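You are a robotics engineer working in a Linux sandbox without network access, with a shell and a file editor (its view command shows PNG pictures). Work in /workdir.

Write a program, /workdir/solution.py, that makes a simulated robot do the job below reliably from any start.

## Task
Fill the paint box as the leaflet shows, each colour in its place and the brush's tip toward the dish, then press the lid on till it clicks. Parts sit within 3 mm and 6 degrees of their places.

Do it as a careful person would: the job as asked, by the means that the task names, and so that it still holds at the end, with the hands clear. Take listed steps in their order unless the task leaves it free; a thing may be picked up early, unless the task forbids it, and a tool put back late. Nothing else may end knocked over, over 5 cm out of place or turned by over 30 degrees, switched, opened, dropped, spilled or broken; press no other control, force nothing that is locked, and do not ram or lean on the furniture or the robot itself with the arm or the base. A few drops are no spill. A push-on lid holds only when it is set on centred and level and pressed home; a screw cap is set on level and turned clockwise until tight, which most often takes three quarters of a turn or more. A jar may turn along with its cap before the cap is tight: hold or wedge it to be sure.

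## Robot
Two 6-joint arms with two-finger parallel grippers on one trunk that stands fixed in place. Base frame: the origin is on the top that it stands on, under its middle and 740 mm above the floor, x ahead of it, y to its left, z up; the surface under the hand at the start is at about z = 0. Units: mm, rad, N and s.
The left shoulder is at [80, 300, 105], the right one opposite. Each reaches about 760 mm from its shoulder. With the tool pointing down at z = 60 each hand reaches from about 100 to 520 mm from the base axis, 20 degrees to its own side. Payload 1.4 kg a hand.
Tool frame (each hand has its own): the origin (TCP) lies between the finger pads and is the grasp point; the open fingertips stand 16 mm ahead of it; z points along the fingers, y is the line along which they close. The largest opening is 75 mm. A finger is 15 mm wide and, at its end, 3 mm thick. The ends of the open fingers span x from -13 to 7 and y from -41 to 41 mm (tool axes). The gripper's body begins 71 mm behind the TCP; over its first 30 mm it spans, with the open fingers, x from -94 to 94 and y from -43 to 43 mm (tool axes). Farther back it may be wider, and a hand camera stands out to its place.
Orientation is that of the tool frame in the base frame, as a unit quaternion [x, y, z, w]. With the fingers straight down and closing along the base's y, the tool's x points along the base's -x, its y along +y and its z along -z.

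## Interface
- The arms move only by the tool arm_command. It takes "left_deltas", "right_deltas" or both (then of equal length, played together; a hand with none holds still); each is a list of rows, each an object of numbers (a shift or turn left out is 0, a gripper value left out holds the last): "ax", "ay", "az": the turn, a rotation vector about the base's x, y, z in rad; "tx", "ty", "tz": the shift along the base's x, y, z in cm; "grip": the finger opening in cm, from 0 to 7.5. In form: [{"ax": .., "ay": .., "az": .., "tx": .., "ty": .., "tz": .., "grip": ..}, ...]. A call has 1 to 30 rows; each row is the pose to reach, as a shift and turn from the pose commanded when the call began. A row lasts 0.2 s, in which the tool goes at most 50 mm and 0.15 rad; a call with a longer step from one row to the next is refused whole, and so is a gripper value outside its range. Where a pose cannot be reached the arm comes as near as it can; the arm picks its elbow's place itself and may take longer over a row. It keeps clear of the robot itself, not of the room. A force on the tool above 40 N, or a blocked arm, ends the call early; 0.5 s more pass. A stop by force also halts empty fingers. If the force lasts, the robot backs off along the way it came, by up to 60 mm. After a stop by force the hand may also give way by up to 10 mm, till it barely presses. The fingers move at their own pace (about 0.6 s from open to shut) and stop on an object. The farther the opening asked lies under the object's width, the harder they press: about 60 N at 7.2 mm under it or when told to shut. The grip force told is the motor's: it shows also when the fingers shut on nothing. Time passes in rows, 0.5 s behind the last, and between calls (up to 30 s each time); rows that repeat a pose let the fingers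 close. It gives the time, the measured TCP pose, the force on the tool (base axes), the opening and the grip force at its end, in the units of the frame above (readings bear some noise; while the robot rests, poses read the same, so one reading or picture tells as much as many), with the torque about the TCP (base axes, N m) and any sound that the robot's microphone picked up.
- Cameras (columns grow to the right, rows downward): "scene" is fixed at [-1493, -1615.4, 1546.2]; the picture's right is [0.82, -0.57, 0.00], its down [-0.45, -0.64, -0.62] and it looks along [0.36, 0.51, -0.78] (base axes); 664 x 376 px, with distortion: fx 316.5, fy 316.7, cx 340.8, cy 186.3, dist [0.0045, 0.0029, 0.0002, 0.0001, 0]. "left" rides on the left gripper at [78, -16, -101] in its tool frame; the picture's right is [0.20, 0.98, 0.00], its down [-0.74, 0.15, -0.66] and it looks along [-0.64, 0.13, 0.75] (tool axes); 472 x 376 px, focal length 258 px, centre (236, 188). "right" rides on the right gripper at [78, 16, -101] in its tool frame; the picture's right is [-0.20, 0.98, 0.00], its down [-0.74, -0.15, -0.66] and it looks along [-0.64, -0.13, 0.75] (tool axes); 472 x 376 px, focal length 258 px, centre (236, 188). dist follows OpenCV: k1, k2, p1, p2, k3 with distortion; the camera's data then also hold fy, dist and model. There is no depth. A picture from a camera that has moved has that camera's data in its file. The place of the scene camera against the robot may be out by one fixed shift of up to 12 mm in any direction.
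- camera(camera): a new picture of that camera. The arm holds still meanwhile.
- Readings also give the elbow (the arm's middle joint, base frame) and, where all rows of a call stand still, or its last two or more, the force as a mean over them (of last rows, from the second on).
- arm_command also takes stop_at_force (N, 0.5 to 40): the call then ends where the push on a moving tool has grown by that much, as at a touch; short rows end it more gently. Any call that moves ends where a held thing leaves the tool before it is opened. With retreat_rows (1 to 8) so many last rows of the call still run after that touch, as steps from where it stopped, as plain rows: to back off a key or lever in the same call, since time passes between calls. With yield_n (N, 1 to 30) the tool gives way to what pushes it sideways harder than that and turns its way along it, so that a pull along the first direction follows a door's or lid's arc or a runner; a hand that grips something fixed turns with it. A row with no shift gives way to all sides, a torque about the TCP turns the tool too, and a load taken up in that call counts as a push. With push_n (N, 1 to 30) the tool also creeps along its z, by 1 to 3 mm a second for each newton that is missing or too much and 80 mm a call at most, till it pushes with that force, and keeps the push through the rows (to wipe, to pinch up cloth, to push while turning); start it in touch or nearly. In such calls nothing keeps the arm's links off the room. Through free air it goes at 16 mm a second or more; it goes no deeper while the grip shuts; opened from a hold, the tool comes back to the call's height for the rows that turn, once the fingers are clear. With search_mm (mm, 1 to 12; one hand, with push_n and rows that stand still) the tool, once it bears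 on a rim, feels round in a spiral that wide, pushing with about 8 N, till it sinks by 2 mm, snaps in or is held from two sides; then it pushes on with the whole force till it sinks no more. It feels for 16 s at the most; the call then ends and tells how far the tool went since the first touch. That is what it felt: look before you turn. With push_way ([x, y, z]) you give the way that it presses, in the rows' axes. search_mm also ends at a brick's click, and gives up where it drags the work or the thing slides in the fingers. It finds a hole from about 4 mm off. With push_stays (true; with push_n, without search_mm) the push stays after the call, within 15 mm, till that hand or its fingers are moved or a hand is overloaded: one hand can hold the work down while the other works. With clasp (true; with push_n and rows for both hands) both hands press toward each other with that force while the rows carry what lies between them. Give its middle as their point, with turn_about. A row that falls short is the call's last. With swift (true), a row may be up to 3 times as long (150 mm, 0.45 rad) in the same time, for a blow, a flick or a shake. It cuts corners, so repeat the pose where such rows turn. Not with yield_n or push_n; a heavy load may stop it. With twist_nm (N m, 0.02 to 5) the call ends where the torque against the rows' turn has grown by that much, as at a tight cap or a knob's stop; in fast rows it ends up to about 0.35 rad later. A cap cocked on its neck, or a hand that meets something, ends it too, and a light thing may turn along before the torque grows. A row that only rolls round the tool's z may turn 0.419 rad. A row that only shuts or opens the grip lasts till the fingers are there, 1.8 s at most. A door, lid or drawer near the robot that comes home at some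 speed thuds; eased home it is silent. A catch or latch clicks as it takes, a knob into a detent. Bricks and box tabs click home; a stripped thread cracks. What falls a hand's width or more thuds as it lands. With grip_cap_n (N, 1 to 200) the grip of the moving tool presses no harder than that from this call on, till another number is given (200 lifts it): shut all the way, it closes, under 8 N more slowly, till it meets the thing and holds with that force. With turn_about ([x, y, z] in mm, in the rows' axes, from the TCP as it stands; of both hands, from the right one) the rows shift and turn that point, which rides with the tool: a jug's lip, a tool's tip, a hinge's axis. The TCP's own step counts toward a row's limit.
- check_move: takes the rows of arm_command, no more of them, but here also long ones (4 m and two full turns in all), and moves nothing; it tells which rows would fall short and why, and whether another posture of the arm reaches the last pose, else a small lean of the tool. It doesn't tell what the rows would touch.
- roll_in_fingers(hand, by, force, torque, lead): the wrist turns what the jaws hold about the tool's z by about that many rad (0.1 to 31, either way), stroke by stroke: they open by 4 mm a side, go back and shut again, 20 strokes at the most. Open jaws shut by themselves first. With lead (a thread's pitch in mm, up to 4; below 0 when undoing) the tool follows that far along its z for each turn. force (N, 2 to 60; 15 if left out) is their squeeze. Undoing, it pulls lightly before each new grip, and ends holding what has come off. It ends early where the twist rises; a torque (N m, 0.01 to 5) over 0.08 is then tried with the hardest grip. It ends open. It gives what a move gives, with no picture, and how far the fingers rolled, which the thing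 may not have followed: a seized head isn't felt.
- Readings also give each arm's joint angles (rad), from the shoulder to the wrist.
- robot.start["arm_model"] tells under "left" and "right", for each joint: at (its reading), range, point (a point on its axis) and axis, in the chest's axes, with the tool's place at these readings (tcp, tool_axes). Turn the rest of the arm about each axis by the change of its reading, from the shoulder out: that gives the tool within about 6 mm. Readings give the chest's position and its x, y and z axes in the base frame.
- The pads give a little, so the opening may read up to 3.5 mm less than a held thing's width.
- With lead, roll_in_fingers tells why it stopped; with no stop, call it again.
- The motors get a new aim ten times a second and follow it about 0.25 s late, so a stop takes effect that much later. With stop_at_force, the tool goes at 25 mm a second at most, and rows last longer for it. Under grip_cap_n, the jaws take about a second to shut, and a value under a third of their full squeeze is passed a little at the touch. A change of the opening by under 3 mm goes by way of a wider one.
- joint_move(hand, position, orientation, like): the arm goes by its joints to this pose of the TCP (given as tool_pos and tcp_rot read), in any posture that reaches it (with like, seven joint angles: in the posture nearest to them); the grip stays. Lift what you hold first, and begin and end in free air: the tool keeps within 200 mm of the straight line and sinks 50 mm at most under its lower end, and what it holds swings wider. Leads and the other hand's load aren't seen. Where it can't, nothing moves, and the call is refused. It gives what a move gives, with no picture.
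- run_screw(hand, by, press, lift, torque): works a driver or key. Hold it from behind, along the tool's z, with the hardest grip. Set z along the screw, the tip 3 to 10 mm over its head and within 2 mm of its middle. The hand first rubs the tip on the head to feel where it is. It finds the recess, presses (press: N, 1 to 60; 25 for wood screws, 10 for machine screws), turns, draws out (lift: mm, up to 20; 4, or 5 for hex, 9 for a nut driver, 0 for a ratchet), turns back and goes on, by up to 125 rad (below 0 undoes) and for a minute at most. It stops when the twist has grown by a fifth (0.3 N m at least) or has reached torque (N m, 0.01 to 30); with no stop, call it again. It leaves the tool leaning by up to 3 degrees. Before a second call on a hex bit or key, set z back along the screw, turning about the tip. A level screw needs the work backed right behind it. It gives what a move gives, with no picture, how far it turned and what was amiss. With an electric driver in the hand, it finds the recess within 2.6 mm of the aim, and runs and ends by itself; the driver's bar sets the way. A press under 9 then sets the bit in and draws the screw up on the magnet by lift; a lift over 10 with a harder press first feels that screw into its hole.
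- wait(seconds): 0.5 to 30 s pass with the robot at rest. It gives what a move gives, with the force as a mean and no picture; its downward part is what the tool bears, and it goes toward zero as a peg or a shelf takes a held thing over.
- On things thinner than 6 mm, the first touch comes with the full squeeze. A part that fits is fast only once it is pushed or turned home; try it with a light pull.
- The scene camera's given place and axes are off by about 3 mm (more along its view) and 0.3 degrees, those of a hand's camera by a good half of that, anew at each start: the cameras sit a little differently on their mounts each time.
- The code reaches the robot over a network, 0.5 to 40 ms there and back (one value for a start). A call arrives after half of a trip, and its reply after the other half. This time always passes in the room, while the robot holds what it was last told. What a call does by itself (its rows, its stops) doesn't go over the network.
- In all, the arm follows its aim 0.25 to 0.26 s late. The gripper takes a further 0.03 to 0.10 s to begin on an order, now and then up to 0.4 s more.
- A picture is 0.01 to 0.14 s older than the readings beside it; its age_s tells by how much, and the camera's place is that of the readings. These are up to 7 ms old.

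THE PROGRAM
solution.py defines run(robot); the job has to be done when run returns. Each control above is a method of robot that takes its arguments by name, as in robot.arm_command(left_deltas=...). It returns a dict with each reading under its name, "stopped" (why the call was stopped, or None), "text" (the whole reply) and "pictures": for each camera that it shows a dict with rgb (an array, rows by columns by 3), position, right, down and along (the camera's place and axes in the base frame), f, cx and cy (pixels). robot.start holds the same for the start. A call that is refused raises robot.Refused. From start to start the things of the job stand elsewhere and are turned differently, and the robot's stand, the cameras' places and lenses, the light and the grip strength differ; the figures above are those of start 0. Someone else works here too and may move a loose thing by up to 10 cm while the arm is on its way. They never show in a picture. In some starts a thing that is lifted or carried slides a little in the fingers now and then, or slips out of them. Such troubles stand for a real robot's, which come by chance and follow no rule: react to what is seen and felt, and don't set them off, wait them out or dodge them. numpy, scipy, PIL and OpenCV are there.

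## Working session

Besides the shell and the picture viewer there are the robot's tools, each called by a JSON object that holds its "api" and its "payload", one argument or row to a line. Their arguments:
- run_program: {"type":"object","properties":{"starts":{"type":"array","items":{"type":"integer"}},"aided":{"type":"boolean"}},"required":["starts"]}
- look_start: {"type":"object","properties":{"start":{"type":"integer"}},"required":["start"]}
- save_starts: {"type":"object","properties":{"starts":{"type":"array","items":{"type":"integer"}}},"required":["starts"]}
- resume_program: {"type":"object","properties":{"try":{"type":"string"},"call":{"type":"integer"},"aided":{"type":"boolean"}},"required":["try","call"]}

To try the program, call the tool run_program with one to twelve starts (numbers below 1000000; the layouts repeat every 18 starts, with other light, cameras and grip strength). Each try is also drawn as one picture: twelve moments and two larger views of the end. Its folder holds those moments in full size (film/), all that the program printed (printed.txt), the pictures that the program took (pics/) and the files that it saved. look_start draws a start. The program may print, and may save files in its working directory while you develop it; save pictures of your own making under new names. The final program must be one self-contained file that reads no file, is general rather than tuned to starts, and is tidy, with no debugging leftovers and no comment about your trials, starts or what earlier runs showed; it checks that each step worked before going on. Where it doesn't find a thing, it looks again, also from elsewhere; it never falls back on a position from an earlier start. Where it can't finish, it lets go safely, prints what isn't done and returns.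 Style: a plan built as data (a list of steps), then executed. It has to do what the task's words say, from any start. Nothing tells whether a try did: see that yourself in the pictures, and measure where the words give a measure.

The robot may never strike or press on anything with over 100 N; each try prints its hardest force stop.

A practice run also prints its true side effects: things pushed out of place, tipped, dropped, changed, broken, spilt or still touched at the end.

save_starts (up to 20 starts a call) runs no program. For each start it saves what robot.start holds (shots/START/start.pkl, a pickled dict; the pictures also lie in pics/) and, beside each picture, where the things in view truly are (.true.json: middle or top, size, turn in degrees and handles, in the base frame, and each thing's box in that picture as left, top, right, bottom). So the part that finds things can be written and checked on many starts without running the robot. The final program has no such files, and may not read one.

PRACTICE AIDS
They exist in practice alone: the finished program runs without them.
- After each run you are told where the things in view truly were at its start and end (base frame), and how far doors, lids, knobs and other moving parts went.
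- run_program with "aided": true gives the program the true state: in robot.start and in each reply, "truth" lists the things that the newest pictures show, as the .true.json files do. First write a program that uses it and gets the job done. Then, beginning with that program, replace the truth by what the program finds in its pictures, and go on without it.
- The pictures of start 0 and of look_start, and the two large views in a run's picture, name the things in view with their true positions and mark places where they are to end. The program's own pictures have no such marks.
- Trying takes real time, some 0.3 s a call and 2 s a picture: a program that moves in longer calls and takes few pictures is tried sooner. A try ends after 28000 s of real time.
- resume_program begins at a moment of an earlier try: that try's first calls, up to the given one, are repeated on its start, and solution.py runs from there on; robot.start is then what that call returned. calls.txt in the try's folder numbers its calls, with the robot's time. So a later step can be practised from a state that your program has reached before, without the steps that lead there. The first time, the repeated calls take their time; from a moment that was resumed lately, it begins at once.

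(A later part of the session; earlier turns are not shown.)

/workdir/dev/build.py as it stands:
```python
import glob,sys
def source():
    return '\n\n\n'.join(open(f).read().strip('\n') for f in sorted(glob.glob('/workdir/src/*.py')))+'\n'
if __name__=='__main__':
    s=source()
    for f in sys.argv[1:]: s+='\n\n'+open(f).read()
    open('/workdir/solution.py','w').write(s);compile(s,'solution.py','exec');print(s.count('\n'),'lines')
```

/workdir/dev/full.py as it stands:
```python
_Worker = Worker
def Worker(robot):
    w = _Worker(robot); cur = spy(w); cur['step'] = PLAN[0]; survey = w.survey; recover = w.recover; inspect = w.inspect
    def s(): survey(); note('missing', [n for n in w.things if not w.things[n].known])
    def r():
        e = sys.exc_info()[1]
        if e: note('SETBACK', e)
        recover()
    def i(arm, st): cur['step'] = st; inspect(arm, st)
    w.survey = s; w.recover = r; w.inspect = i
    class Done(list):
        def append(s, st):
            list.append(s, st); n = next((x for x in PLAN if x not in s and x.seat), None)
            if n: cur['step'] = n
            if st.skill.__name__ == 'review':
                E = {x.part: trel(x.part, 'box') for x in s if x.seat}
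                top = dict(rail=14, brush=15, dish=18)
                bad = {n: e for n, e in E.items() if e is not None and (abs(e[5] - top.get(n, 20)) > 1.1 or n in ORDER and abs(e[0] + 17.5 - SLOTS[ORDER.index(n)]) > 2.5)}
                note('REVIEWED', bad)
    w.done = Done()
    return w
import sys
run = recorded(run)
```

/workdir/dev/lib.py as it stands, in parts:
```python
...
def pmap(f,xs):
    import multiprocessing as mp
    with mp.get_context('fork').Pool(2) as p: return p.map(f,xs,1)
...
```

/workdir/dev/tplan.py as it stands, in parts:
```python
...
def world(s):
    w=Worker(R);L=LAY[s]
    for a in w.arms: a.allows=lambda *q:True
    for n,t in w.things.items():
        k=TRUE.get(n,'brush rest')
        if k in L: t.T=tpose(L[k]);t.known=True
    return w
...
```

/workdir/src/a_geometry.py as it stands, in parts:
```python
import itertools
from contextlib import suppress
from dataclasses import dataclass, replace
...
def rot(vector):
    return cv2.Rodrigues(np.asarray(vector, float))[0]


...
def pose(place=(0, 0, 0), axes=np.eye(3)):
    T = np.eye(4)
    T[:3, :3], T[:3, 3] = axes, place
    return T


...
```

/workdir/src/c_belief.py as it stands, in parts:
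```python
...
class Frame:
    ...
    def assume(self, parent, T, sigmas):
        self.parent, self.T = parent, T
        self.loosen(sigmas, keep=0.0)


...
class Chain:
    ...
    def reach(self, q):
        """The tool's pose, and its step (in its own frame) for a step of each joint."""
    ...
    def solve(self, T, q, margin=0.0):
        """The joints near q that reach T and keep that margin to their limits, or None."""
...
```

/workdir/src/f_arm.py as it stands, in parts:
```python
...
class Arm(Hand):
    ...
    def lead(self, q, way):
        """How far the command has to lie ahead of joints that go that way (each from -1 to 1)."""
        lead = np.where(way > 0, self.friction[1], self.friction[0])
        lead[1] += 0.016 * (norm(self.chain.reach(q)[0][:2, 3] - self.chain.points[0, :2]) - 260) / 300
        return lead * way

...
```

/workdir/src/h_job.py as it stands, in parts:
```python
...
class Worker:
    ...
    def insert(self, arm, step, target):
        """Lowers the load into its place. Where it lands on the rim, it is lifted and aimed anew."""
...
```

{"api": "run_program", "payload": {
  "starts": [0,1,2,3,4,7,13,14],
  "aided": true
}}

```text
start 0: the program ran to its end; ended at 103 s after 74 calls; force stops 0; side effects: none; picture: runs/016_start0/film.png
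truly, at the start (base frame, mm): paint box middle [194.0, 157.0, 5.0], turned 171.0 degrees; pan rail middle [373.0, 118.0, 4.0], turned -79.0 degrees; brown paint pan middle [404.0, -136.0, 6.0], turned -139.0 degrees; black paint pan middle [565.0, 306.0, 6.0], turned -53.0 degrees; paint brush middle [423.0, 347.0, 13.0], turned -84.0 degrees; paint box lid middle [455.0, 120.0, 10.0], turned -87.0 degrees; grey paint pan middle [326.0, 340.0, 10.0], turned -83.0 degrees; brush rest middle [421.0, 369.0, 6.0], turned -84.0 degrees; paint pan tray middle [299.0, 390.0, 6.0], turned -90.0 degrees; paint pan tray middle [200.0, -96.0, 6.0], turned -90.0 degrees; paint box leaflet middle [607.0, 33.0, 133.0], turned -91.0 degrees
truly, at the end (base frame, mm): paint box middle [194.0, 157.0, 5.0], turned 171.0 degrees; pan rail middle [373.0, 118.0, 4.0], turned -79.0 degrees; red paint pan middle [229.0, 265.0, 6.0], turned 35.0 degrees; teal paint pan middle [375.0, 545.0, 6.0], turned -7.0 degrees; paint box lid middle [455.0, 120.0, 10.0], turned -87.0 degrees; paint pan tray middle [299.0, 390.0, 6.0], turned -90.0 degrees; paint pan tray middle [200.0, -96.0, 6.0], turned -90.0 degrees
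Traceback (most recent call last):
  File "solution.py", line 1676, in run
    try: body(Rec(robot))
         ~~~~^^^^^^^^^^^^
  File "solution.py", line 1635, in run
    worker.carry_out(PLAN)
    ~~~~~~~~~~~~~~~~^^^^^^
  File "solution.py", line 1576, in carry_out
    setbacks = Counter()
               ^^^^^^^
NameError: name 'Counter' is not defined
calls 74 pics 18 cpu 18

start 1: the program ran to its end; ended at 104 s after 74 calls; force stops 0; side effects: none; picture: runs/016_start1/film.png
truly, at the start (base frame, mm): paint box middle [262.0, 144.0, 5.0], turned -83.0 degrees; pan rail middle [372.0, 140.0, 4.0], turned -89.0 degrees; red paint pan middle [324.0, 376.0, 10.0], turned 173.0 degrees; blue paint pan middle [411.0, 316.0, 6.0], turned 104.0 degrees; teal paint pan middle [383.0, 273.0, 6.0], turned -64.0 degrees; brown paint pan middle [432.0, 133.0, 6.0], turned -34.0 degrees; black paint pan middle [463.0, 510.0, 6.0], turned 86.0 degrees; paint brush middle [472.0, 362.0, 13.0], turned -89.0 degrees; paint box lid middle [497.0, 99.0, 10.0], turned -87.0 degrees; brush rest middle [472.0, 384.0, 6.0], turned -89.0 degrees; paint pan tray middle [277.0, 378.0, 6.0], turned -90.0 degrees; paint pan tray middle [299.0, -100.0, 6.0], turned -90.0 degrees; paint box leaflet middle [643.0, 145.0, 133.0], turned -90.0 degrees
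truly, at the end (base frame, mm): paint box middle [262.0, 144.0, 5.0], turned -83.0 degrees; pan rail middle [372.0, 140.0, 4.0], turned -89.0 degrees; yellow paint pan middle [131.0, 451.0, 6.0], turned 64.0 degrees; black paint pan middle [463.0, 510.0, 6.0], turned 86.0 degrees; mixing dish middle [426.0, 10.0, 6.0], turned -25.0 degrees; paint brush middle [472.0, 362.0, 13.0], turned -89.0 degrees; paint box lid middle [497.0, 99.0, 10.0], turned -87.0 degrees; paint pan tray middle [277.0, 378.0, 6.0], turned -90.0 degrees; brush rest middle [472.0, 384.0, 6.0], turned -89.0 degrees; paint pan tray middle [299.0, -100.0, 6.0], turned -90.0 degrees
Traceback (most recent call last):
  File "solution.py", line 1676, in run
    try: body(Rec(robot))
         ~~~~^^^^^^^^^^^^
  File "solution.py", line 1635, in run
    worker.carry_out(PLAN)
    ~~~~~~~~~~~~~~~~^^^^^^
  File "solution.py", line 1576, in carry_out
    setbacks = Counter()
               ^^^^^^^
NameError: name 'Counter' is not defined
calls 74 pics 18 cpu 19

start 2: the program ran to its end; ended at 103 s after 74 calls; force stops 0; side effects: none; picture: runs/016_start2/film.png
truly, at the start (base frame, mm): paint box middle [234.0, 186.0, 5.0], turned 6.0 degrees; pan rail middle [500.0, 357.0, 4.0], turned -89.0 degrees; mixing dish middle [380.0, 107.0, 6.0], turned -72.0 degrees; paint brush middle [421.0, 332.0, 13.0], turned -90.0 degrees; paint box lid middle [468.0, 88.0, 10.0], turned 80.0 degrees; brush rest middle [421.0, 354.0, 6.0], turned -90.0 degrees; grey paint pan middle [326.0, 340.0, 10.0], turned -83.0 degrees; paint pan tray middle [299.0, 390.0, 6.0], turned -90.0 degrees; paint pan tray middle [299.0, -100.0, 6.0], turned -90.0 degrees; paint box leaflet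 middle [634.0, 92.0, 133.0], turned -91.0 degrees
truly, at the end (base frame, mm): paint box middle [234.0, 186.0, 5.0], turned 6.0 degrees; pan rail middle [500.0, 357.0, 4.0], turned -89.0 degrees; yellow paint pan middle [195.0, 260.0, 6.0], turned -3.0 degrees; pink paint pan middle [272.0, -251.0, 6.0], turned -103.0 degrees; blue paint pan middle [129.0, 323.0, 6.0], turned -66.0 degrees; black paint pan middle [255.0, 264.0, 6.0], turned -136.0 degrees; paint box lid middle [468.0, 88.0, 10.0], turned 80.0 degrees; paint pan tray middle [299.0, 390.0, 6.0], turned -90.0 degrees; paint pan tray middle [299.0, -100.0, 6.0], turned -90.0 degrees
Traceback (most recent call last):
  File "solution.py", line 1676, in run
    try: body(Rec(robot))
         ~~~~^^^^^^^^^^^^
  File "solution.py", line 1635, in run
    worker.carry_out(PLAN)
    ~~~~~~~~~~~~~~~~^^^^^^
  File "solution.py", line 1576, in carry_out
    setbacks = Counter()
               ^^^^^^^
NameError: name 'Counter' is not defined
calls 74 pics 18 cpu 18

start 3: the program ran to its end; ended at 102 s after 74 calls; force stops 0; side effects: none; picture: runs/016_start3/film.png
truly, at the start (base frame, mm): paint box middle [241.0, 189.0, 5.0], turned 85.0 degrees; pan rail middle [334.0, 154.0, 4.0], turned -91.0 degrees; yellow paint pan middle [456.0, 289.0, 6.0], turned -26.0 degrees; red paint pan middle [394.0, 481.0, 6.0], turned -48.0 degrees; paint brush middle [393.0, 352.0, 13.0], turned -94.0 degrees; paint box lid middle [415.0, 107.0, 10.0], turned -87.0 degrees; brush rest middle [394.0, 374.0, 6.0], turned -94.0 degrees; paint box leaflet middle [593.0, 195.0, 133.0], turned -90.0 degrees; paint pan tray middle [249.0, 440.0, 6.0], turned -90.0 degrees; paint pan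 tray middle [249.0, -50.0, 6.0], turned -90.0 degrees
truly, at the end (base frame, mm): paint box middle [241.0, 189.0, 5.0], turned 85.0 degrees; pan rail middle [334.0, 154.0, 4.0], turned -91.0 degrees; red paint pan middle [394.0, 481.0, 6.0], turned -48.0 degrees; pink paint pan middle [145.0, 316.0, 6.0], turned 101.0 degrees; teal paint pan middle [106.0, 471.0, 6.0], turned -115.0 degrees; black paint pan middle [300.0, 571.0, 6.0], turned 87.0 degrees; paint box lid middle [415.0, 107.0, 10.0], turned -87.0 degrees; grey paint pan middle [276.0, 390.0, 10.0], turned -83.0 degrees; paint pan tray middle [249.0, 440.0, 6.0], turned -90.0 degrees; paint pan tray middle [249.0, -50.0, 6.0], turned -90.0 degrees; paint box leaflet middle [593.0, 195.0, 133.0], turned -90.0 degrees
Traceback (most recent call last):
  File "solution.py", line 1676, in run
    try: body(Rec(robot))
         ~~~~^^^^^^^^^^^^
  File "solution.py", line 1635, in run
    worker.carry_out(PLAN)
    ~~~~~~~~~~~~~~~~^^^^^^
  File "solution.py", line 1576, in carry_out
    setbacks = Counter()
               ^^^^^^^
NameError: name 'Counter' is not defined
calls 74 pics 18 cpu 18

start 4: the program ran to its end; ended at 103 s after 74 calls; force stops 0; side effects: none; picture: runs/016_start4/film.png
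truly, at the start (base frame, mm): paint box middle [254.0, 74.0, 5.0], turned -90.0 degrees; pan rail middle [313.0, 132.0, 4.0], turned -90.0 degrees; yellow paint pan middle [413.0, 466.0, 6.0], turned 125.0 degrees; pink paint pan middle [465.0, 88.0, 6.0], turned 15.0 degrees; teal paint pan middle [385.0, 196.0, 6.0], turned 33.0 degrees; black paint pan middle [362.0, 343.0, 6.0], turned -80.0 degrees; mixing dish middle [153.0, 70.0, 6.0], turned -28.0 degrees; paint brush middle [440.0, 263.0, 13.0], turned -102.0 degrees; paint box lid middle [396.0, 44.0, 10.0], turned 85.0 degrees; brush rest middle [444.0, 284.0, 6.0], turned -102.0 degrees; paint pan tray middle [249.0, 340.0, 6.0], turned -90.0 degrees; paint pan tray middle [262.0, -166.0, 6.0], turned -81.0 degrees; paint box leaflet middle [593.0, 92.0, 133.0], turned -89.0 degrees
truly, at the end (base frame, mm): paint box middle [254.0, 74.0, 5.0], turned -90.0 degrees; pan rail middle [313.0, 132.0, 4.0], turned -90.0 degrees; mixing dish middle [153.0, 70.0, 6.0], turned -28.0 degrees; paint brush middle [440.0, 263.0, 13.0], turned -102.0 degrees; paint box lid middle [396.0, 44.0, 10.0], turned 85.0 degrees; paint pan tray middle [249.0, 340.0, 6.0], turned -90.0 degrees; paint pan tray middle [262.0, -166.0, 6.0], turned -81.0 degrees
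Traceback (most recent call last):
  File "solution.py", line 1676, in run
    try: body(Rec(robot))
         ~~~~^^^^^^^^^^^^
  File "solution.py", line 1635, in run
    worker.carry_out(PLAN)
    ~~~~~~~~~~~~~~~~^^^^^^
  File "solution.py", line 1576, in carry_out
    setbacks = Counter()
               ^^^^^^^
NameError: name 'Counter' is not defined
calls 74 pics 18 cpu 19

start 7: the program ran to its end; ended at 102 s after 74 calls; force stops 0; side effects: none; picture: runs/016_start7/film.png
truly, at the start (base frame, mm): paint box middle [192.0, 187.0, 5.0], turned -177.0 degrees; pan rail middle [396.0, 153.0, 4.0], turned -94.0 degrees; yellow paint pan middle [345.0, 235.0, 6.0], turned 179.0 degrees; blue paint pan middle [325.0, 418.0, 6.0], turned -2.0 degrees; teal paint pan middle [589.0, 383.0, 6.0], turned -135.0 degrees; green paint pan middle [462.0, -100.0, 6.0], turned -53.0 degrees; mixing dish middle [425.0, -195.0, 6.0], turned -177.0 degrees; paint brush middle [422.0, 407.0, 13.0], turned -89.0 degrees; paint box lid middle [461.0, 119.0, 10.0], turned -91.0 degrees; brush rest middle [421.0, 429.0, 6.0], turned -89.0 degrees; paint pan tray middle [244.0, 413.0, 6.0], turned -82.0 degrees; paint pan tray middle [299.0, -100.0, 6.0], turned -90.0 degrees; paint box leaflet middle [622.0, 111.0, 133.0], turned -85.0 degrees
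truly, at the end (base frame, mm): paint box middle [192.0, 187.0, 5.0], turned -177.0 degrees; teal paint pan middle [589.0, 383.0, 6.0], turned -135.0 degrees; black paint pan middle [226.0, 431.0, 10.0], turned -143.0 degrees; paint brush middle [422.0, 407.0, 13.0], turned -89.0 degrees; paint box lid middle [461.0, 119.0, 10.0], turned -91.0 degrees; paint pan tray middle [244.0, 413.0, 6.0], turned -82.0 degrees; grey paint pan middle [278.0, 367.0, 10.0], turned -75.0 degrees; paint pan tray middle [299.0, -100.0, 6.0], turned -90.0 degrees
Traceback (most recent call last):
  File "solution.py", line 1676, in run
    try: body(Rec(robot))
         ~~~~^^^^^^^^^^^^
  File "solution.py", line 1635, in run
    worker.carry_out(PLAN)
    ~~~~~~~~~~~~~~~~^^^^^^
  File "solution.py", line 1576, in carry_out
    setbacks = Counter()
               ^^^^^^^
NameError: name 'Counter' is not defined
calls 74 pics 18 cpu 19

start 13: the program ran to its end; ended at 102 s after 74 calls; force stops 0; side effects: none; picture: runs/016_start13/film.png
truly, at the start (base frame, mm): paint box middle [254.0, 160.0, 5.0], turned -75.0 degrees; pan rail middle [379.0, 160.0, 4.0], turned -90.0 degrees; yellow paint pan middle [249.0, 554.0, 6.0], turned -169.0 degrees; red paint pan middle [381.0, 429.0, 6.0], turned 39.0 degrees; blue paint pan middle [376.0, 389.0, 6.0], turned -179.0 degrees; black paint pan middle [479.0, 365.0, 6.0], turned -56.0 degrees; mixing dish middle [556.0, -85.0, 6.0], turned 85.0 degrees; paint brush middle [427.0, 382.0, 13.0], turned -98.0 degrees; paint box lid middle [459.0, 145.0, 10.0], turned -90.0 degrees; grey paint pan middle [326.0, 340.0, 10.0], turned -83.0 degrees; brush rest middle [430.0, 404.0, 6.0], turned -98.0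 degrees; paint pan tray middle [299.0, 390.0, 6.0], turned -90.0 degrees; paint box leaflet middle [607.0, 188.0, 133.0], turned -89.0 degrees; paint pan tray middle [338.0, -104.0, 6.0], turned -107.0 degrees
truly, at the end (base frame, mm): paint box middle [254.0, 160.0, 5.0], turned -75.0 degrees; pan rail middle [379.0, 160.0, 4.0], turned -90.0 degrees; yellow paint pan middle [249.0, 554.0, 6.0], turned -169.0 degrees; teal paint pan middle [492.0, 449.0, 6.0], turned 114.0 degrees; mixing dish middle [556.0, -85.0, 6.0], turned 85.0 degrees; paint brush middle [427.0, 382.0, 13.0], turned -98.0 degrees; paint box lid middle [459.0, 145.0, 10.0], turned -90.0 degrees; paint pan tray middle [299.0, 390.0, 6.0], turned -90.0 degrees; brush rest middle [430.0, 404.0, 6.0], turned -98.0 degrees; paint pan tray middle [338.0, -104.0, 6.0], turned -107.0 degrees
Traceback (most recent call last):
  File "solution.py", line 1676, in run
    try: body(Rec(robot))
         ~~~~^^^^^^^^^^^^
  File "solution.py", line 1635, in run
    worker.carry_out(PLAN)
    ~~~~~~~~~~~~~~~~^^^^^^
  File "solution.py", line 1576, in carry_out
    setbacks = Counter()
               ^^^^^^^
NameError: name 'Counter' is not defined
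calls 74 pics 18 cpu 19

start 14: the program ran to its end; ended at 103 s after 74 calls; force stops 0; side effects: none; picture: runs/016_start14/film.png
truly, at the start (base frame, mm): paint box middle [290.0, 30.0, 5.0], turned -89.0 degrees; pan rail middle [376.0, 41.0, 4.0], turned -93.0 degrees; yellow paint pan middle [478.0, 202.0, 6.0], turned 164.0 degrees; orange paint pan middle [362.0, -230.0, 6.0], turned -141.0 degrees; green paint pan middle [396.0, -146.0, 6.0], turned -66.0 degrees; brown paint pan middle [342.0, -364.0, 6.0], turned -95.0 degrees; black paint pan middle [362.0, 214.0, 6.0], turned 162.0 degrees; mixing dish middle [457.0, -174.0, 6.0], turned -147.0 degrees; paint brush middle [443.0, 306.0, 13.0], turned -87.0 degrees; paint box lid middle [456.0, 43.0, 10.0], turned -87.0 degrees; brush rest middle [442.0, 328.0, 6.0], turned -87.0 degrees; paint pan tray middle [284.0, 288.0, 6.0], turned -62.0 degrees; paint pan tray middle [277.0, -223.0, 6.0], turned -83.0 degrees; paint box leaflet middle [618.0, 59.0, 133.0], turned -87.0 degrees
truly, at the end (base frame, mm): paint box middle [290.0, 30.0, 5.0], turned -89.0 degrees; pan rail middle [376.0, 41.0, 4.0], turned -93.0 degrees; brown paint pan middle [342.0, -364.0, 6.0], turned -95.0 degrees; paint box lid middle [456.0, 43.0, 10.0], turned -87.0 degrees; paint pan tray middle [284.0, 288.0, 6.0], turned -62.0 degrees; paint pan tray middle [277.0, -223.0, 6.0], turned -83.0 degrees
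Traceback (most recent call last):
  File "solution.py", line 1676, in run
    try: body(Rec(robot))
         ~~~~^^^^^^^^^^^^
  File "solution.py", line 1635, in run
    worker.carry_out(PLAN)
    ~~~~~~~~~~~~~~~~^^^^^^
  File "solution.py", line 1576, in carry_out
    setbacks = Counter()
               ^^^^^^^
NameError: name 'Counter' is not defined
calls 74 pics 18 cpu 19
```

```bash
cd /workdir && sed -i 's/^from contextlib/from collections import Counter\nfrom contextlib/' src/a_geometry.py && cat >> dev/build.py <<'E'
    import symtable,builtins
    top=symtable.symtable(s,'s','exec');known={x.get_name() for x in top.get_symbols() if x.is_assigned() or x.is_imported()}|set(dir(builtins))
    def walk(t):
        for x in t.get_symbols():
            if x.is_global() and x.is_referenced() and x.get_name() not in known: print('UNDEFINED',x.get_name(),t.get_name())
        for c in t.get_children(): walk(c)
    walk(top)
E
cat > dev/dry.py <<'E'
# dry run with a kinematic fake robot and blind trust in the belief; random setbacks with P=...
import sys;sys.path.insert(0,'/workdir/dev')
from tplan import *
import lib,random
P=float(os.environ.get('P',0));pic=d['start']['pictures']
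class Fake:
    class Refused(Exception): pass
    start=d['start']
    def __init__(s): s.n=0
    def camera(s,camera): return dict(pictures=pic,text='')
    def check_move(s,**k): return dict(text='every row is in reach')
    def arm_command(s,**k):
        s.n+=1;(key,rows),=k.items();a=s.w.arms[key[0]=='r'];o=a.chain.reach(a.command)[0];q=a.command;gap=a.gap
        for r in rows:
            T=pose(o[:3,3]+10*np.array([r['tx'],r['ty'],r['tz']]),rot([r['ax'],r['ay'],r['az']])@o[:3,:3]);n=a.chain.solve(T,q,-.1);q=q if n is None else n
            if 'grip' in r: gap=r['grip']*10+5*(sys._getframe(3).f_code.co_name=='pick' and sys._getframe(2).f_code.co_name=='grip' and r['grip']*10<gap)
        q=q-np.clip(q-a.q,a.lead(q,-np.ones(6)),a.lead(q,np.ones(6)));T=a.chain.reach(q)[0];stop=None
        if a.load and random.random()<P/5: gap=0;stop='slip'
        return {a.side+'_joint angles':np.insert(q,2,0),a.side+'_tool_pos':T[:3,3],a.side+'_tcp_rot':Rotation.from_matrix(T[:3,:3]).as_quat(),a.side+'_finger_gap':gap,a.side+'_wrist_force':[0,0,0],'stopped':stop,'text':'heard: snap' if sys._getframe(2).f_code.co_name=='press' else ''}
def dry(s):
    random.seed(s);F=Fake();src=world(s);t0=time.time()
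    def make(robot):
        w=F.w=Worker(robot);W=w.world
        W.sight_fingers=W.calibrate=lambda v:None;W.follow=lambda v,t:random.random()>P
        def disc(t,*a,**k):
            if not src.things[t.name].known: return False
            t.assume(None,src.things[t.name].T,np.ones(6)*.01);t.known=True;return True
        W.discover=disc;return w
    lib.Worker=make;lib.run(F);lib.Worker=Worker;print(s,F.n,'calls',round(time.time()-t0),'s',flush=True)
pmap(dry,[int(a) for a in sys.argv[1:]])
E
python3 dev/build.py dev/rec.py dev/full.py; python3 dev/dry.py 0 12 2>&1 | tail; P=.03 python3 dev/dry.py 5 1 2>&1 | tail
```

```text
1738 lines
The paint box is filled and its lid has clicked shut.
0 256 calls 14 s
The paint box is filled and its lid has clicked shut.
12 266 calls 16 s
Stopped, as the yellow is nowhere to be seen. Not done: put in yellow, put in orange, put in red, put in pink, put in purple, put in blue, put in teal, put in green, put in brown, put in black, put in brush, put in dish, review box, put in lid, press home lid.
1 82 calls 3 s
The paint box is filled and its lid has clicked shut.
5 262 calls 12 s
```

{"api": "run_program", "payload": {
  "starts": [0,1,2,3,4,7,13,14],
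  "aided": true
}}

```text
start 0: the program ran to its end; ended at 319 s after 1671 calls; force stops 0; side effects: none; picture: runs/017_start0/film.png
truly, at the start (base frame, mm): paint box middle [194.0, 157.0, 5.0], turned 171.0 degrees; pan rail middle [373.0, 118.0, 4.0], turned -79.0 degrees; brown paint pan middle [404.0, -136.0, 6.0], turned -139.0 degrees; black paint pan middle [565.0, 306.0, 6.0], turned -53.0 degrees; paint brush middle [423.0, 347.0, 13.0], turned -84.0 degrees; paint box lid middle [455.0, 120.0, 10.0], turned -87.0 degrees; grey paint pan middle [326.0, 340.0, 10.0], turned -83.0 degrees; brush rest middle [421.0, 369.0, 6.0], turned -84.0 degrees; paint pan tray middle [299.0, 390.0, 6.0], turned -90.0 degrees; paint pan tray middle [200.0, -96.0, 6.0], turned -90.0 degrees; paint box leaflet middle [607.0, 33.0, 133.0], turned -91.0 degrees
truly, at the end (base frame, mm): paint box middle [194.0, 153.0, 5.0], turned 171.0 degrees; pan rail middle [209.0, 143.0, 10.0], turned -9.0 degrees; yellow paint pan middle [130.0, 306.0, 6.0], turned -105.0 degrees; red paint pan middle [229.0, 265.0, 6.0], turned 35.0 degrees; blue paint pan middle [481.0, 405.0, 6.0], turned 77.0 degrees; black paint pan middle [565.0, 306.0, 6.0], turned -53.0 degrees; paint brush middle [423.0, 347.0, 13.0], turned -84.0 degrees; paint box lid middle [455.0, 120.0, 10.0], turned -87.0 degrees; paint pan tray middle [299.0, 390.0, 6.0], turned -90.0 degrees; grey paint pan middle [326.0, 340.0, 10.0], turned -83.0 degrees; brush rest middle [421.0, 369.0, 6.0], turned -84.0 degrees; paint pan tray middle [200.0, -96.0, 6.0], turned -90.0 degrees
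Stopped, as no arm reaches the yellow. Not done: put in yellow, put in orange, put in red, put in pink, put in purple, put in blue, put in teal, put in green, put in brown, put in black, put in brush, put in dish, review box, put in lid, press home lid.
calls 1671 pics 37 cpu 61

start 1: the program ran to its end; ended at 1720 s after 1461 calls; force stops 0; side effects: none; picture: runs/017_start1/film.png
truly, at the start (base frame, mm): paint box middle [262.0, 144.0, 5.0], turned -83.0 degrees; pan rail middle [372.0, 140.0, 4.0], turned -89.0 degrees; red paint pan middle [324.0, 376.0, 10.0], turned 173.0 degrees; blue paint pan middle [411.0, 316.0, 6.0], turned 104.0 degrees; teal paint pan middle [383.0, 273.0, 6.0], turned -64.0 degrees; brown paint pan middle [432.0, 133.0, 6.0], turned -34.0 degrees; black paint pan middle [463.0, 510.0, 6.0], turned 86.0 degrees; paint brush middle [472.0, 362.0, 13.0], turned -89.0 degrees; paint box lid middle [497.0, 99.0, 10.0], turned -87.0 degrees; brush rest middle [472.0, 384.0, 6.0], turned -89.0 degrees; paint pan tray middle [277.0, 378.0, 6.0], turned -90.0 degrees; paint pan tray middle [299.0, -100.0, 6.0], turned -90.0 degrees; paint box leaflet middle [643.0, 145.0, 133.0], turned -90.0 degrees
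truly, at the end (base frame, mm): paint box middle [284.0, 146.0, 5.0], turned -92.0 degrees; pan rail middle [228.0, 524.0, 4.0], turned -1.0 degrees; red paint pan middle [324.0, 376.0, 10.0], turned 173.0 degrees; blue paint pan middle [411.0, 316.0, 6.0], turned 104.0 degrees; black paint pan middle [463.0, 510.0, 6.0], turned 86.0 degrees; mixing dish middle [426.0, 10.0, 6.0], turned -25.0 degrees; paint brush middle [472.0, 362.0, 13.0], turned -89.0 degrees; paint box lid middle [497.0, 99.0, 10.0], turned -87.0 degrees; paint pan tray middle [277.0, 378.0, 6.0], turned -90.0 degrees; brush rest middle [472.0, 384.0, 6.0], turned -89.0 degrees; paint pan tray middle [299.0, -100.0, 6.0], turned -90.0 degrees
Stopped, as the rail does not go into its place. Not done: put in rail, put in yellow, put in orange, put in red, put in pink, put in purple, put in blue, put in teal, put in green, put in brown, put in black, put in brush, put in dish, review box, put in lid, press home lid.
calls 1461 pics 310 cpu 87

start 2: the program ran to its end; ended at 1340 s after 1559 calls; force stops 0; side effects: none; picture: runs/017_start2/film.png
truly, at the start (base frame, mm): paint box middle [234.0, 186.0, 5.0], turned 6.0 degrees; pan rail middle [500.0, 357.0, 4.0], turned -89.0 degrees; mixing dish middle [380.0, 107.0, 6.0], turned -72.0 degrees; paint brush middle [421.0, 332.0, 13.0], turned -90.0 degrees; paint box lid middle [468.0, 88.0, 10.0], turned 80.0 degrees; brush rest middle [421.0, 354.0, 6.0], turned -90.0 degrees; grey paint pan middle [326.0, 340.0, 10.0], turned -83.0 degrees; paint pan tray middle [299.0, 390.0, 6.0], turned -90.0 degrees; paint pan tray middle [299.0, -100.0, 6.0], turned -90.0 degrees; paint box leaflet middle [634.0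, 92.0, 133.0], turned -91.0 degrees
truly, at the end (base frame, mm): paint box middle [223.0, 173.0, 5.0], turned 7.0 degrees; brown paint pan middle [101.0, -192.0, 6.0], turned -39.0 degrees; mixing dish middle [380.0, 107.0, 6.0], turned -72.0 degrees; paint box lid middle [468.0, 88.0, 10.0], turned 80.0 degrees; paint pan tray middle [299.0, 390.0, 6.0], turned -90.0 degrees; paint pan tray middle [299.0, -100.0, 6.0], turned -90.0 degrees
Stopped, as the right arm was stopped on its way. Not done: put in brown, put in black, put in brush, put in dish, review box, put in lid, press home lid.
calls 1559 pics 226 cpu 107

start 3: the program ran to its end; ended at 1699 s after 2325 calls; force stops 0; side effects: none; picture: runs/017_start3/film.png
truly, at the start (base frame, mm): paint box middle [241.0, 189.0, 5.0], turned 85.0 degrees; pan rail middle [334.0, 154.0, 4.0], turned -91.0 degrees; yellow paint pan middle [456.0, 289.0, 6.0], turned -26.0 degrees; red paint pan middle [394.0, 481.0, 6.0], turned -48.0 degrees; paint brush middle [393.0, 352.0, 13.0], turned -94.0 degrees; paint box lid middle [415.0, 107.0, 10.0], turned -87.0 degrees; brush rest middle [394.0, 374.0, 6.0], turned -94.0 degrees; paint box leaflet middle [593.0, 195.0, 133.0], turned -90.0 degrees; paint pan tray middle [249.0, 440.0, 6.0], turned -90.0 degrees; paint pan tray middle [249.0, -50.0, 6.0], turned -90.0 degrees
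truly, at the end (base frame, mm): paint box middle [250.0, 195.0, 5.0], turned 83.0 degrees; pan rail middle [240.0, 179.0, 10.0], turned -97.0 degrees; yellow paint pan middle [230.0, 95.0, 15.0], turned -97.0 degrees; orange paint pan middle [232.0, 113.0, 15.0], turned -97.0 degrees; red paint pan middle [234.0, 132.0, 15.0], turned 83.0 degrees; pink paint pan middle [236.0, 151.0, 15.0], turned -97.0 degrees; purple paint pan middle [238.0, 170.0, 15.0], turned 84.0 degrees; blue paint pan middle [240.0, 188.0, 15.0], turned -97.0 degrees; teal paint pan middle [243.0, 208.0, 15.0], turned 83.0 degrees; brown paint pan middle [346.0, -10.0, 6.0], turned -119.0 degrees; paint brush middle [393.0, 352.0, 13.0], turned -94.0 degrees; paint box lid middle [415.0, 107.0, 10.0], turned -87.0 degrees; grey paint pan middle [276.0, 390.0, 10.0], turned -83.0 degrees; paint pan tray middle [249.0, 440.0, 6.0], turned -90.0 degrees; brush rest middle [394.0, 374.0, 6.0], turned -94.0 degrees; paint pan tray middle [249.0, -50.0, 6.0], turned -90.0 degrees
Stopped, as no hand gets a good hold of the green. Not done: put in green, put in brown, put in black, put in brush, put in dish, review box, put in lid, press home lid.
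calls 2325 pics 332 cpu 125

start 4: the program ran to its end; ended at 1434 s after 1316 calls; force stops 0; side effects: paint lid is still touched; picture: runs/017_start4/film.png
truly, at the start (base frame, mm): paint box middle [254.0, 74.0, 5.0], turned -90.0 degrees; pan rail middle [313.0, 132.0, 4.0], turned -90.0 degrees; yellow paint pan middle [413.0, 466.0, 6.0], turned 125.0 degrees; pink paint pan middle [465.0, 88.0, 6.0], turned 15.0 degrees; teal paint pan middle [385.0, 196.0, 6.0], turned 33.0 degrees; black paint pan middle [362.0, 343.0, 6.0], turned -80.0 degrees; mixing dish middle [153.0, 70.0, 6.0], turned -28.0 degrees; paint brush middle [440.0, 263.0, 13.0], turned -102.0 degrees; paint box lid middle [396.0, 44.0, 10.0], turned 85.0 degrees; brush rest middle [444.0, 284.0, 6.0], turned -102.0 degrees; paint pan tray middle [249.0, 340.0, 6.0], turned -90.0 degrees; paint pan tray middle [262.0, -166.0, 6.0], turned -81.0 degrees; paint box leaflet middle [593.0, 92.0, 133.0], turned -89.0 degrees
truly, at the end (base frame, mm): paint box middle [226.0, 87.0, 5.0], turned -103.0 degrees; pan rail middle [237.0, 103.0, 10.0], turned -103.0 degrees; green paint pan middle [226.0, 57.0, 15.0], turned -103.0 degrees; brown paint pan middle [223.0, 38.0, 15.0], turned 77.0 degrees; black paint pan middle [218.0, 19.0, 15.0], turned 77.0 degrees; mixing dish middle [204.0, -9.0, 12.0], turned -103.0 degrees; paint brush middle [218.0, 120.0, 11.0], turned -103.0 degrees; paint box lid middle [174.0, 423.0, 131.0], turned -157.0 degrees; paint pan tray middle [249.0, 340.0, 6.0], turned -90.0 degrees; paint pan tray middle [262.0, -166.0, 6.0], turned -81.0 degrees; brush rest middle [445.0, 284.0, 6.0], turned -100.0 degrees
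Stopped, as the left arm was stopped on its way. Not done: put in lid, press home lid.
calls 1293 pics 226 cpu 86

start 7: the program ran to its end; ended at 1063 s after 1336 calls; force stops 0; side effects: none; picture: runs/017_start7/film.png
truly, at the start (base frame, mm): paint box middle [192.0, 187.0, 5.0], turned -177.0 degrees; pan rail middle [396.0, 153.0, 4.0], turned -94.0 degrees; yellow paint pan middle [345.0, 235.0, 6.0], turned 179.0 degrees; blue paint pan middle [325.0, 418.0, 6.0], turned -2.0 degrees; teal paint pan middle [589.0, 383.0, 6.0], turned -135.0 degrees; green paint pan middle [462.0, -100.0, 6.0], turned -53.0 degrees; mixing dish middle [425.0, -195.0, 6.0], turned -177.0 degrees; paint brush middle [422.0, 407.0, 13.0], turned -89.0 degrees; paint box lid middle [461.0, 119.0, 10.0], turned -91.0 degrees; brush rest middle [421.0, 429.0, 6.0], turned -89.0 degrees; paint pan tray middle [244.0, 413.0, 6.0], turned -82.0 degrees; paint pan tray middle [299.0, -100.0, 6.0], turned -90.0 degrees; paint box leaflet middle [622.0, 111.0, 133.0], turned -85.0 degrees
truly, at the end (base frame, mm): paint box middle [190.0, 187.0, 5.0], turned -177.0 degrees; pan rail middle [208.0, 180.0, 10.0], turned 3.0 degrees; yellow paint pan middle [293.0, 185.0, 15.0], turned -177.0 degrees; red paint pan middle [303.0, 82.0, 6.0], turned 32.0 degrees; pink paint pan middle [120.0, -180.0, 6.0], turned -136.0 degrees; purple paint pan middle [189.0, -76.0, 6.0], turned -46.0 degrees; paint box lid middle [461.0, 119.0, 10.0], turned -91.0 degrees; paint pan tray middle [244.0, 413.0, 6.0], turned -82.0 degrees; paint pan tray middle [299.0, -100.0, 6.0], turned -90.0 degrees
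Stopped, as no hand gets a good hold of the orange. Not done: put in orange, put in red, put in pink, put in purple, put in blue, put in teal, put in green, put in brown, put in black, put in brush, put in dish, review box, put in lid, press home lid.
calls 1336 pics 218 cpu 97

start 13: the program ran to its end; ended at 1733 s after 1502 calls; force stops 0; side effects: none; picture: runs/017_start13/film.png
truly, at the start (base frame, mm): paint box middle [254.0, 160.0, 5.0], turned -75.0 degrees; pan rail middle [379.0, 160.0, 4.0], turned -90.0 degrees; yellow paint pan middle [249.0, 554.0, 6.0], turned -169.0 degrees; red paint pan middle [381.0, 429.0, 6.0], turned 39.0 degrees; blue paint pan middle [376.0, 389.0, 6.0], turned -179.0 degrees; black paint pan middle [479.0, 365.0, 6.0], turned -56.0 degrees; mixing dish middle [556.0, -85.0, 6.0], turned 85.0 degrees; paint brush middle [427.0, 382.0, 13.0], turned -98.0 degrees; paint box lid middle [459.0, 145.0, 10.0], turned -90.0 degrees; grey paint pan middle [326.0, 340.0, 10.0], turned -83.0 degrees; brush rest middle [430.0, 404.0, 6.0], turned -98.0 degrees; paint pan tray middle [299.0, 390.0, 6.0], turned -90.0 degrees; paint box leaflet middle [607.0, 188.0, 133.0], turned -89.0 degrees; paint pan tray middle [338.0, -104.0, 6.0], turned -107.0 degrees
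truly, at the end (base frame, mm): paint box middle [269.0, 166.0, 5.0], turned -82.0 degrees; pan rail middle [181.0, 545.0, 4.0], turned -123.0 degrees; yellow paint pan middle [249.0, 554.0, 6.0], turned -169.0 degrees; mixing dish middle [556.0, -85.0, 6.0], turned 85.0 degrees; paint box lid middle [459.0, 145.0, 10.0], turned -90.0 degrees; paint pan tray middle [299.0, 390.0, 6.0], turned -90.0 degrees; paint pan tray middle [338.0, -104.0, 6.0], turned -107.0 degrees
Stopped, as the rail does not go into its place. Not done: put in rail, put in yellow, put in orange, put in red, put in pink, put in purple, put in blue, put in teal, put in green, put in brown, put in black, put in brush, put in dish, review box, put in lid, press home lid.
calls 1502 pics 323 cpu 83

start 14: the program ran to its end; ended at 1595 s after 1375 calls; force stops 0; side effects: none; picture: runs/017_start14/film.png
truly, at the start (base frame, mm): paint box middle [290.0, 30.0, 5.0], turned -89.0 degrees; pan rail middle [376.0, 41.0, 4.0], turned -93.0 degrees; yellow paint pan middle [478.0, 202.0, 6.0], turned 164.0 degrees; orange paint pan middle [362.0, -230.0, 6.0], turned -141.0 degrees; green paint pan middle [396.0, -146.0, 6.0], turned -66.0 degrees; brown paint pan middle [342.0, -364.0, 6.0], turned -95.0 degrees; black paint pan middle [362.0, 214.0, 6.0], turned 162.0 degrees; mixing dish middle [457.0, -174.0, 6.0], turned -147.0 degrees; paint brush middle [443.0, 306.0, 13.0], turned -87.0 degrees; paint box lid middle [456.0, 43.0, 10.0], turned -87.0 degrees; brush rest middle [442.0, 328.0, 6.0], turned -87.0 degrees; paint pan tray middle [284.0, 288.0, 6.0], turned -62.0 degrees; paint pan tray middle [277.0, -223.0, 6.0], turned -83.0 degrees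; paint box leaflet middle [618.0, 59.0, 133.0], turned -87.0 degrees
truly, at the end (base frame, mm): paint box middle [296.0, 29.0, 5.0], turned -92.0 degrees; pan rail middle [225.0, 530.0, 4.0], turned 179.0 degrees; brown paint pan middle [342.0, -364.0, 6.0], turned -95.0 degrees; paint brush middle [443.0, 306.0, 13.0], turned -87.0 degrees; paint box lid middle [456.0, 43.0, 10.0], turned -87.0 degrees; paint pan tray middle [284.0, 288.0, 6.0], turned -62.0 degrees; paint pan tray middle [277.0, -223.0, 6.0], turned -83.0 degrees; brush rest middle [442.0, 328.0, 6.0], turned -87.0 degrees
Stopped, as the rail does not go into its place. Not done: put in rail, put in yellow, put in orange, put in red, put in pink, put in purple, put in blue, put in teal, put in green, put in brown, put in black, put in brush, put in dish, review box, put in lid, press home lid.
calls 1375 pics 278 cpu 81
```

```bash
cd /workdir; for s in 1 13 14; do echo == $s; sed -n 2,10p runs/017_start$s/notes.txt | cut -c1-130 | tr -s ' '; done; for s in 0 2 3 4 7; do echo == $s; grep -c down runs/017_start$s/notes.txt; awk '/inspected/{print p; print; exit} {p=$0}' runs/017_start$s/notes.txt | cut -c1-130 | tr -s ' '; done
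```

```text
== 1
72 pick rail left direct cost 0.0 grasp 0.0 26 42 [366. 144. 0.]
103 aimed BRR [-0.6 -0.9 6.2 -0.2 -0.1 -0. ]
105 down BRR [ 0.6 0.1 2.8 0.3 0.1 -0. ] F 4.2 [-17.3 7.2 7. 0. 1. 17. ]
109 aimed BRR [-0.1 -0.6 5.9 -0.3 0.7 0.1]
111 down BRR [1. 0.3 2.9 0.2 0.3 0. ] F 4.7 [-17.3 7.2 7. 0. 1. 17. ]
118 aimed BRR [-0.9 -0.5 6.1 -0.3 1.2 0.1]
120 down BRR [0.3 0.4 3. 0.2 0.9 0. ] F 4.1 [-16.3 7. 6. 0. 1. 18. ]
134 aimed BRR [ 0.1 -0.6 6.5 -0.5 1.4 0.1]
136 down BRR [1.3 0.3 3. 0.2 0.8 0.1] F 5.3 [-16.3 7.7 7. 0. 1. 18. ]
== 13
72 pick rail left direct cost 0.0 grasp 0.0 26 42 [366. 174. 0.]
95 aimed BRR [ 0.7 1.3 6.8 0.8 -0.1 0.1]
97 down BRR [-0.5 0.3 2.8 0.1 -0.5 0.4] F 8.0 [-16.6 7.6 6. 0. 1. 18. ]
124 aimed BRR [ 0. 0.4 5.9 0.6 -1.7 0.1]
126 down BRR [-1.1 -0.3 2.9 -0.2 -0.8 0. ] F 6.6 [-15.9 6.3 7. 0. 1. 18. ]
141 aimed BRR [ 1.3 0.7 6. 0.6 -1.9 0.3]
143 down BRR [-0.1 0.1 3. 0.2 -1.3 0.3] F 5.4 [-14.4 8. 6. 0. 1. 18. ]
156 aimed BRR [ 0.2 0.6 6.3 0.6 -1.8 0.2]
158 down BRR [-1.1 -0.2 3. 0.1 -1.1 0.1] F 6.8 [-15.6 7.3 6. 0. 1. 18. ]
== 14
72 pick rail left direct cost 0.0 grasp 0.0 26 42 [381. 43. 0.]
107 aimed BRR [-0.2 -0.4 5.8 -0. -0. 0.1]
109 down BRR [ 0.6 0.2 2.6 0.3 -0.5 0.1] F 4.0 [-16.9 7.3 8. 0. 1. 17. ]
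116 aimed BRR [-0.3 -0.5 6.4 -0.2 0.1 0. ]
118 down BRR [ 0.2 -0.1 2.8 0.1 -0.4 0. ] F 2.9 [-17.9 7.3 8. 0. 1. 16. ]
132 aimed BRR [-1.1 -0.3 5.6 -0.2 0.4 -0. ]
134 down BRR [-0.6 0.1 3. 0. 0.7 0. ] F 3.1 [-15.9 7.3 6. 0. 1. 18. ]
148 aimed BRR [ 0.2 -0.6 5.7 -0.4 0.9 0.1]
150 down BRR [ 0.8 -0.1 2.9 -0.1 0.6 0. ] F 4.7 [-16.9 8.3 7. 0. 1. 18. ]
== 0
1
94 down BRR [ 0.7 -0.3 0.9 -0.5 -1.1 -0.1] F 4.0 [-17.4 7.4 6. 0. 1. 16. ]
102 inspected BRR (-0.3, array([ 0.5, 0.1, -0.5, 0.4, -0.1, 0. ])) [-16.4 7.5 6. 0. 0. 14. ]
== 2
17
114 down BRR [-1.6 0.4 1.9 1.1 -0.5 -0. ] F 7.7 [-17.3 7.8 6. 0. 1. 16. ]
122 inspected BRR (-0.3, array([-0. , 0.6, -0.3, -0.1, -0. , -0. ])) [-17.3 7.8 6. 0. 0. 14. ]
== 3
15
116 down BRR [ 0.7 0.6 1.5 0.6 -0.4 -0.1] F 5.6 [-16.8 8.6 7. 0. 1. 16. ]
124 inspected BRR (-0.2, array([ 0.5, 0.6, -0.3, -0.2, -0. , -0. ])) [-17.6 7.8 6. 0. 0. 14. ]
== 4
20
97 down BRR [ 1.1 0.4 1.6 0.6 -0.5 -0. ] F 5.2 [-18. 8. 7. 0. 1. 16.]
105 inspected BRR (-0.2, array([-0.5, -0.4, -0.3, 0.2, 0. , 0. ])) [-17.1 7.7 6. 0. 0. 14. ]
== 7
2
111 down BRR [ 0.7 -0.4 1.5 -1.2 -0.8 -0.1] F 7.2 [-16.7 6.9 7. 0. 1. 17. ]
119 inspected BRR (-0.1, array([ 0.4, 0.4, -0.4, 0.4, -0.1, -0. ])) [-16.6 7.9 6. 0. 0. 14. ]
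```

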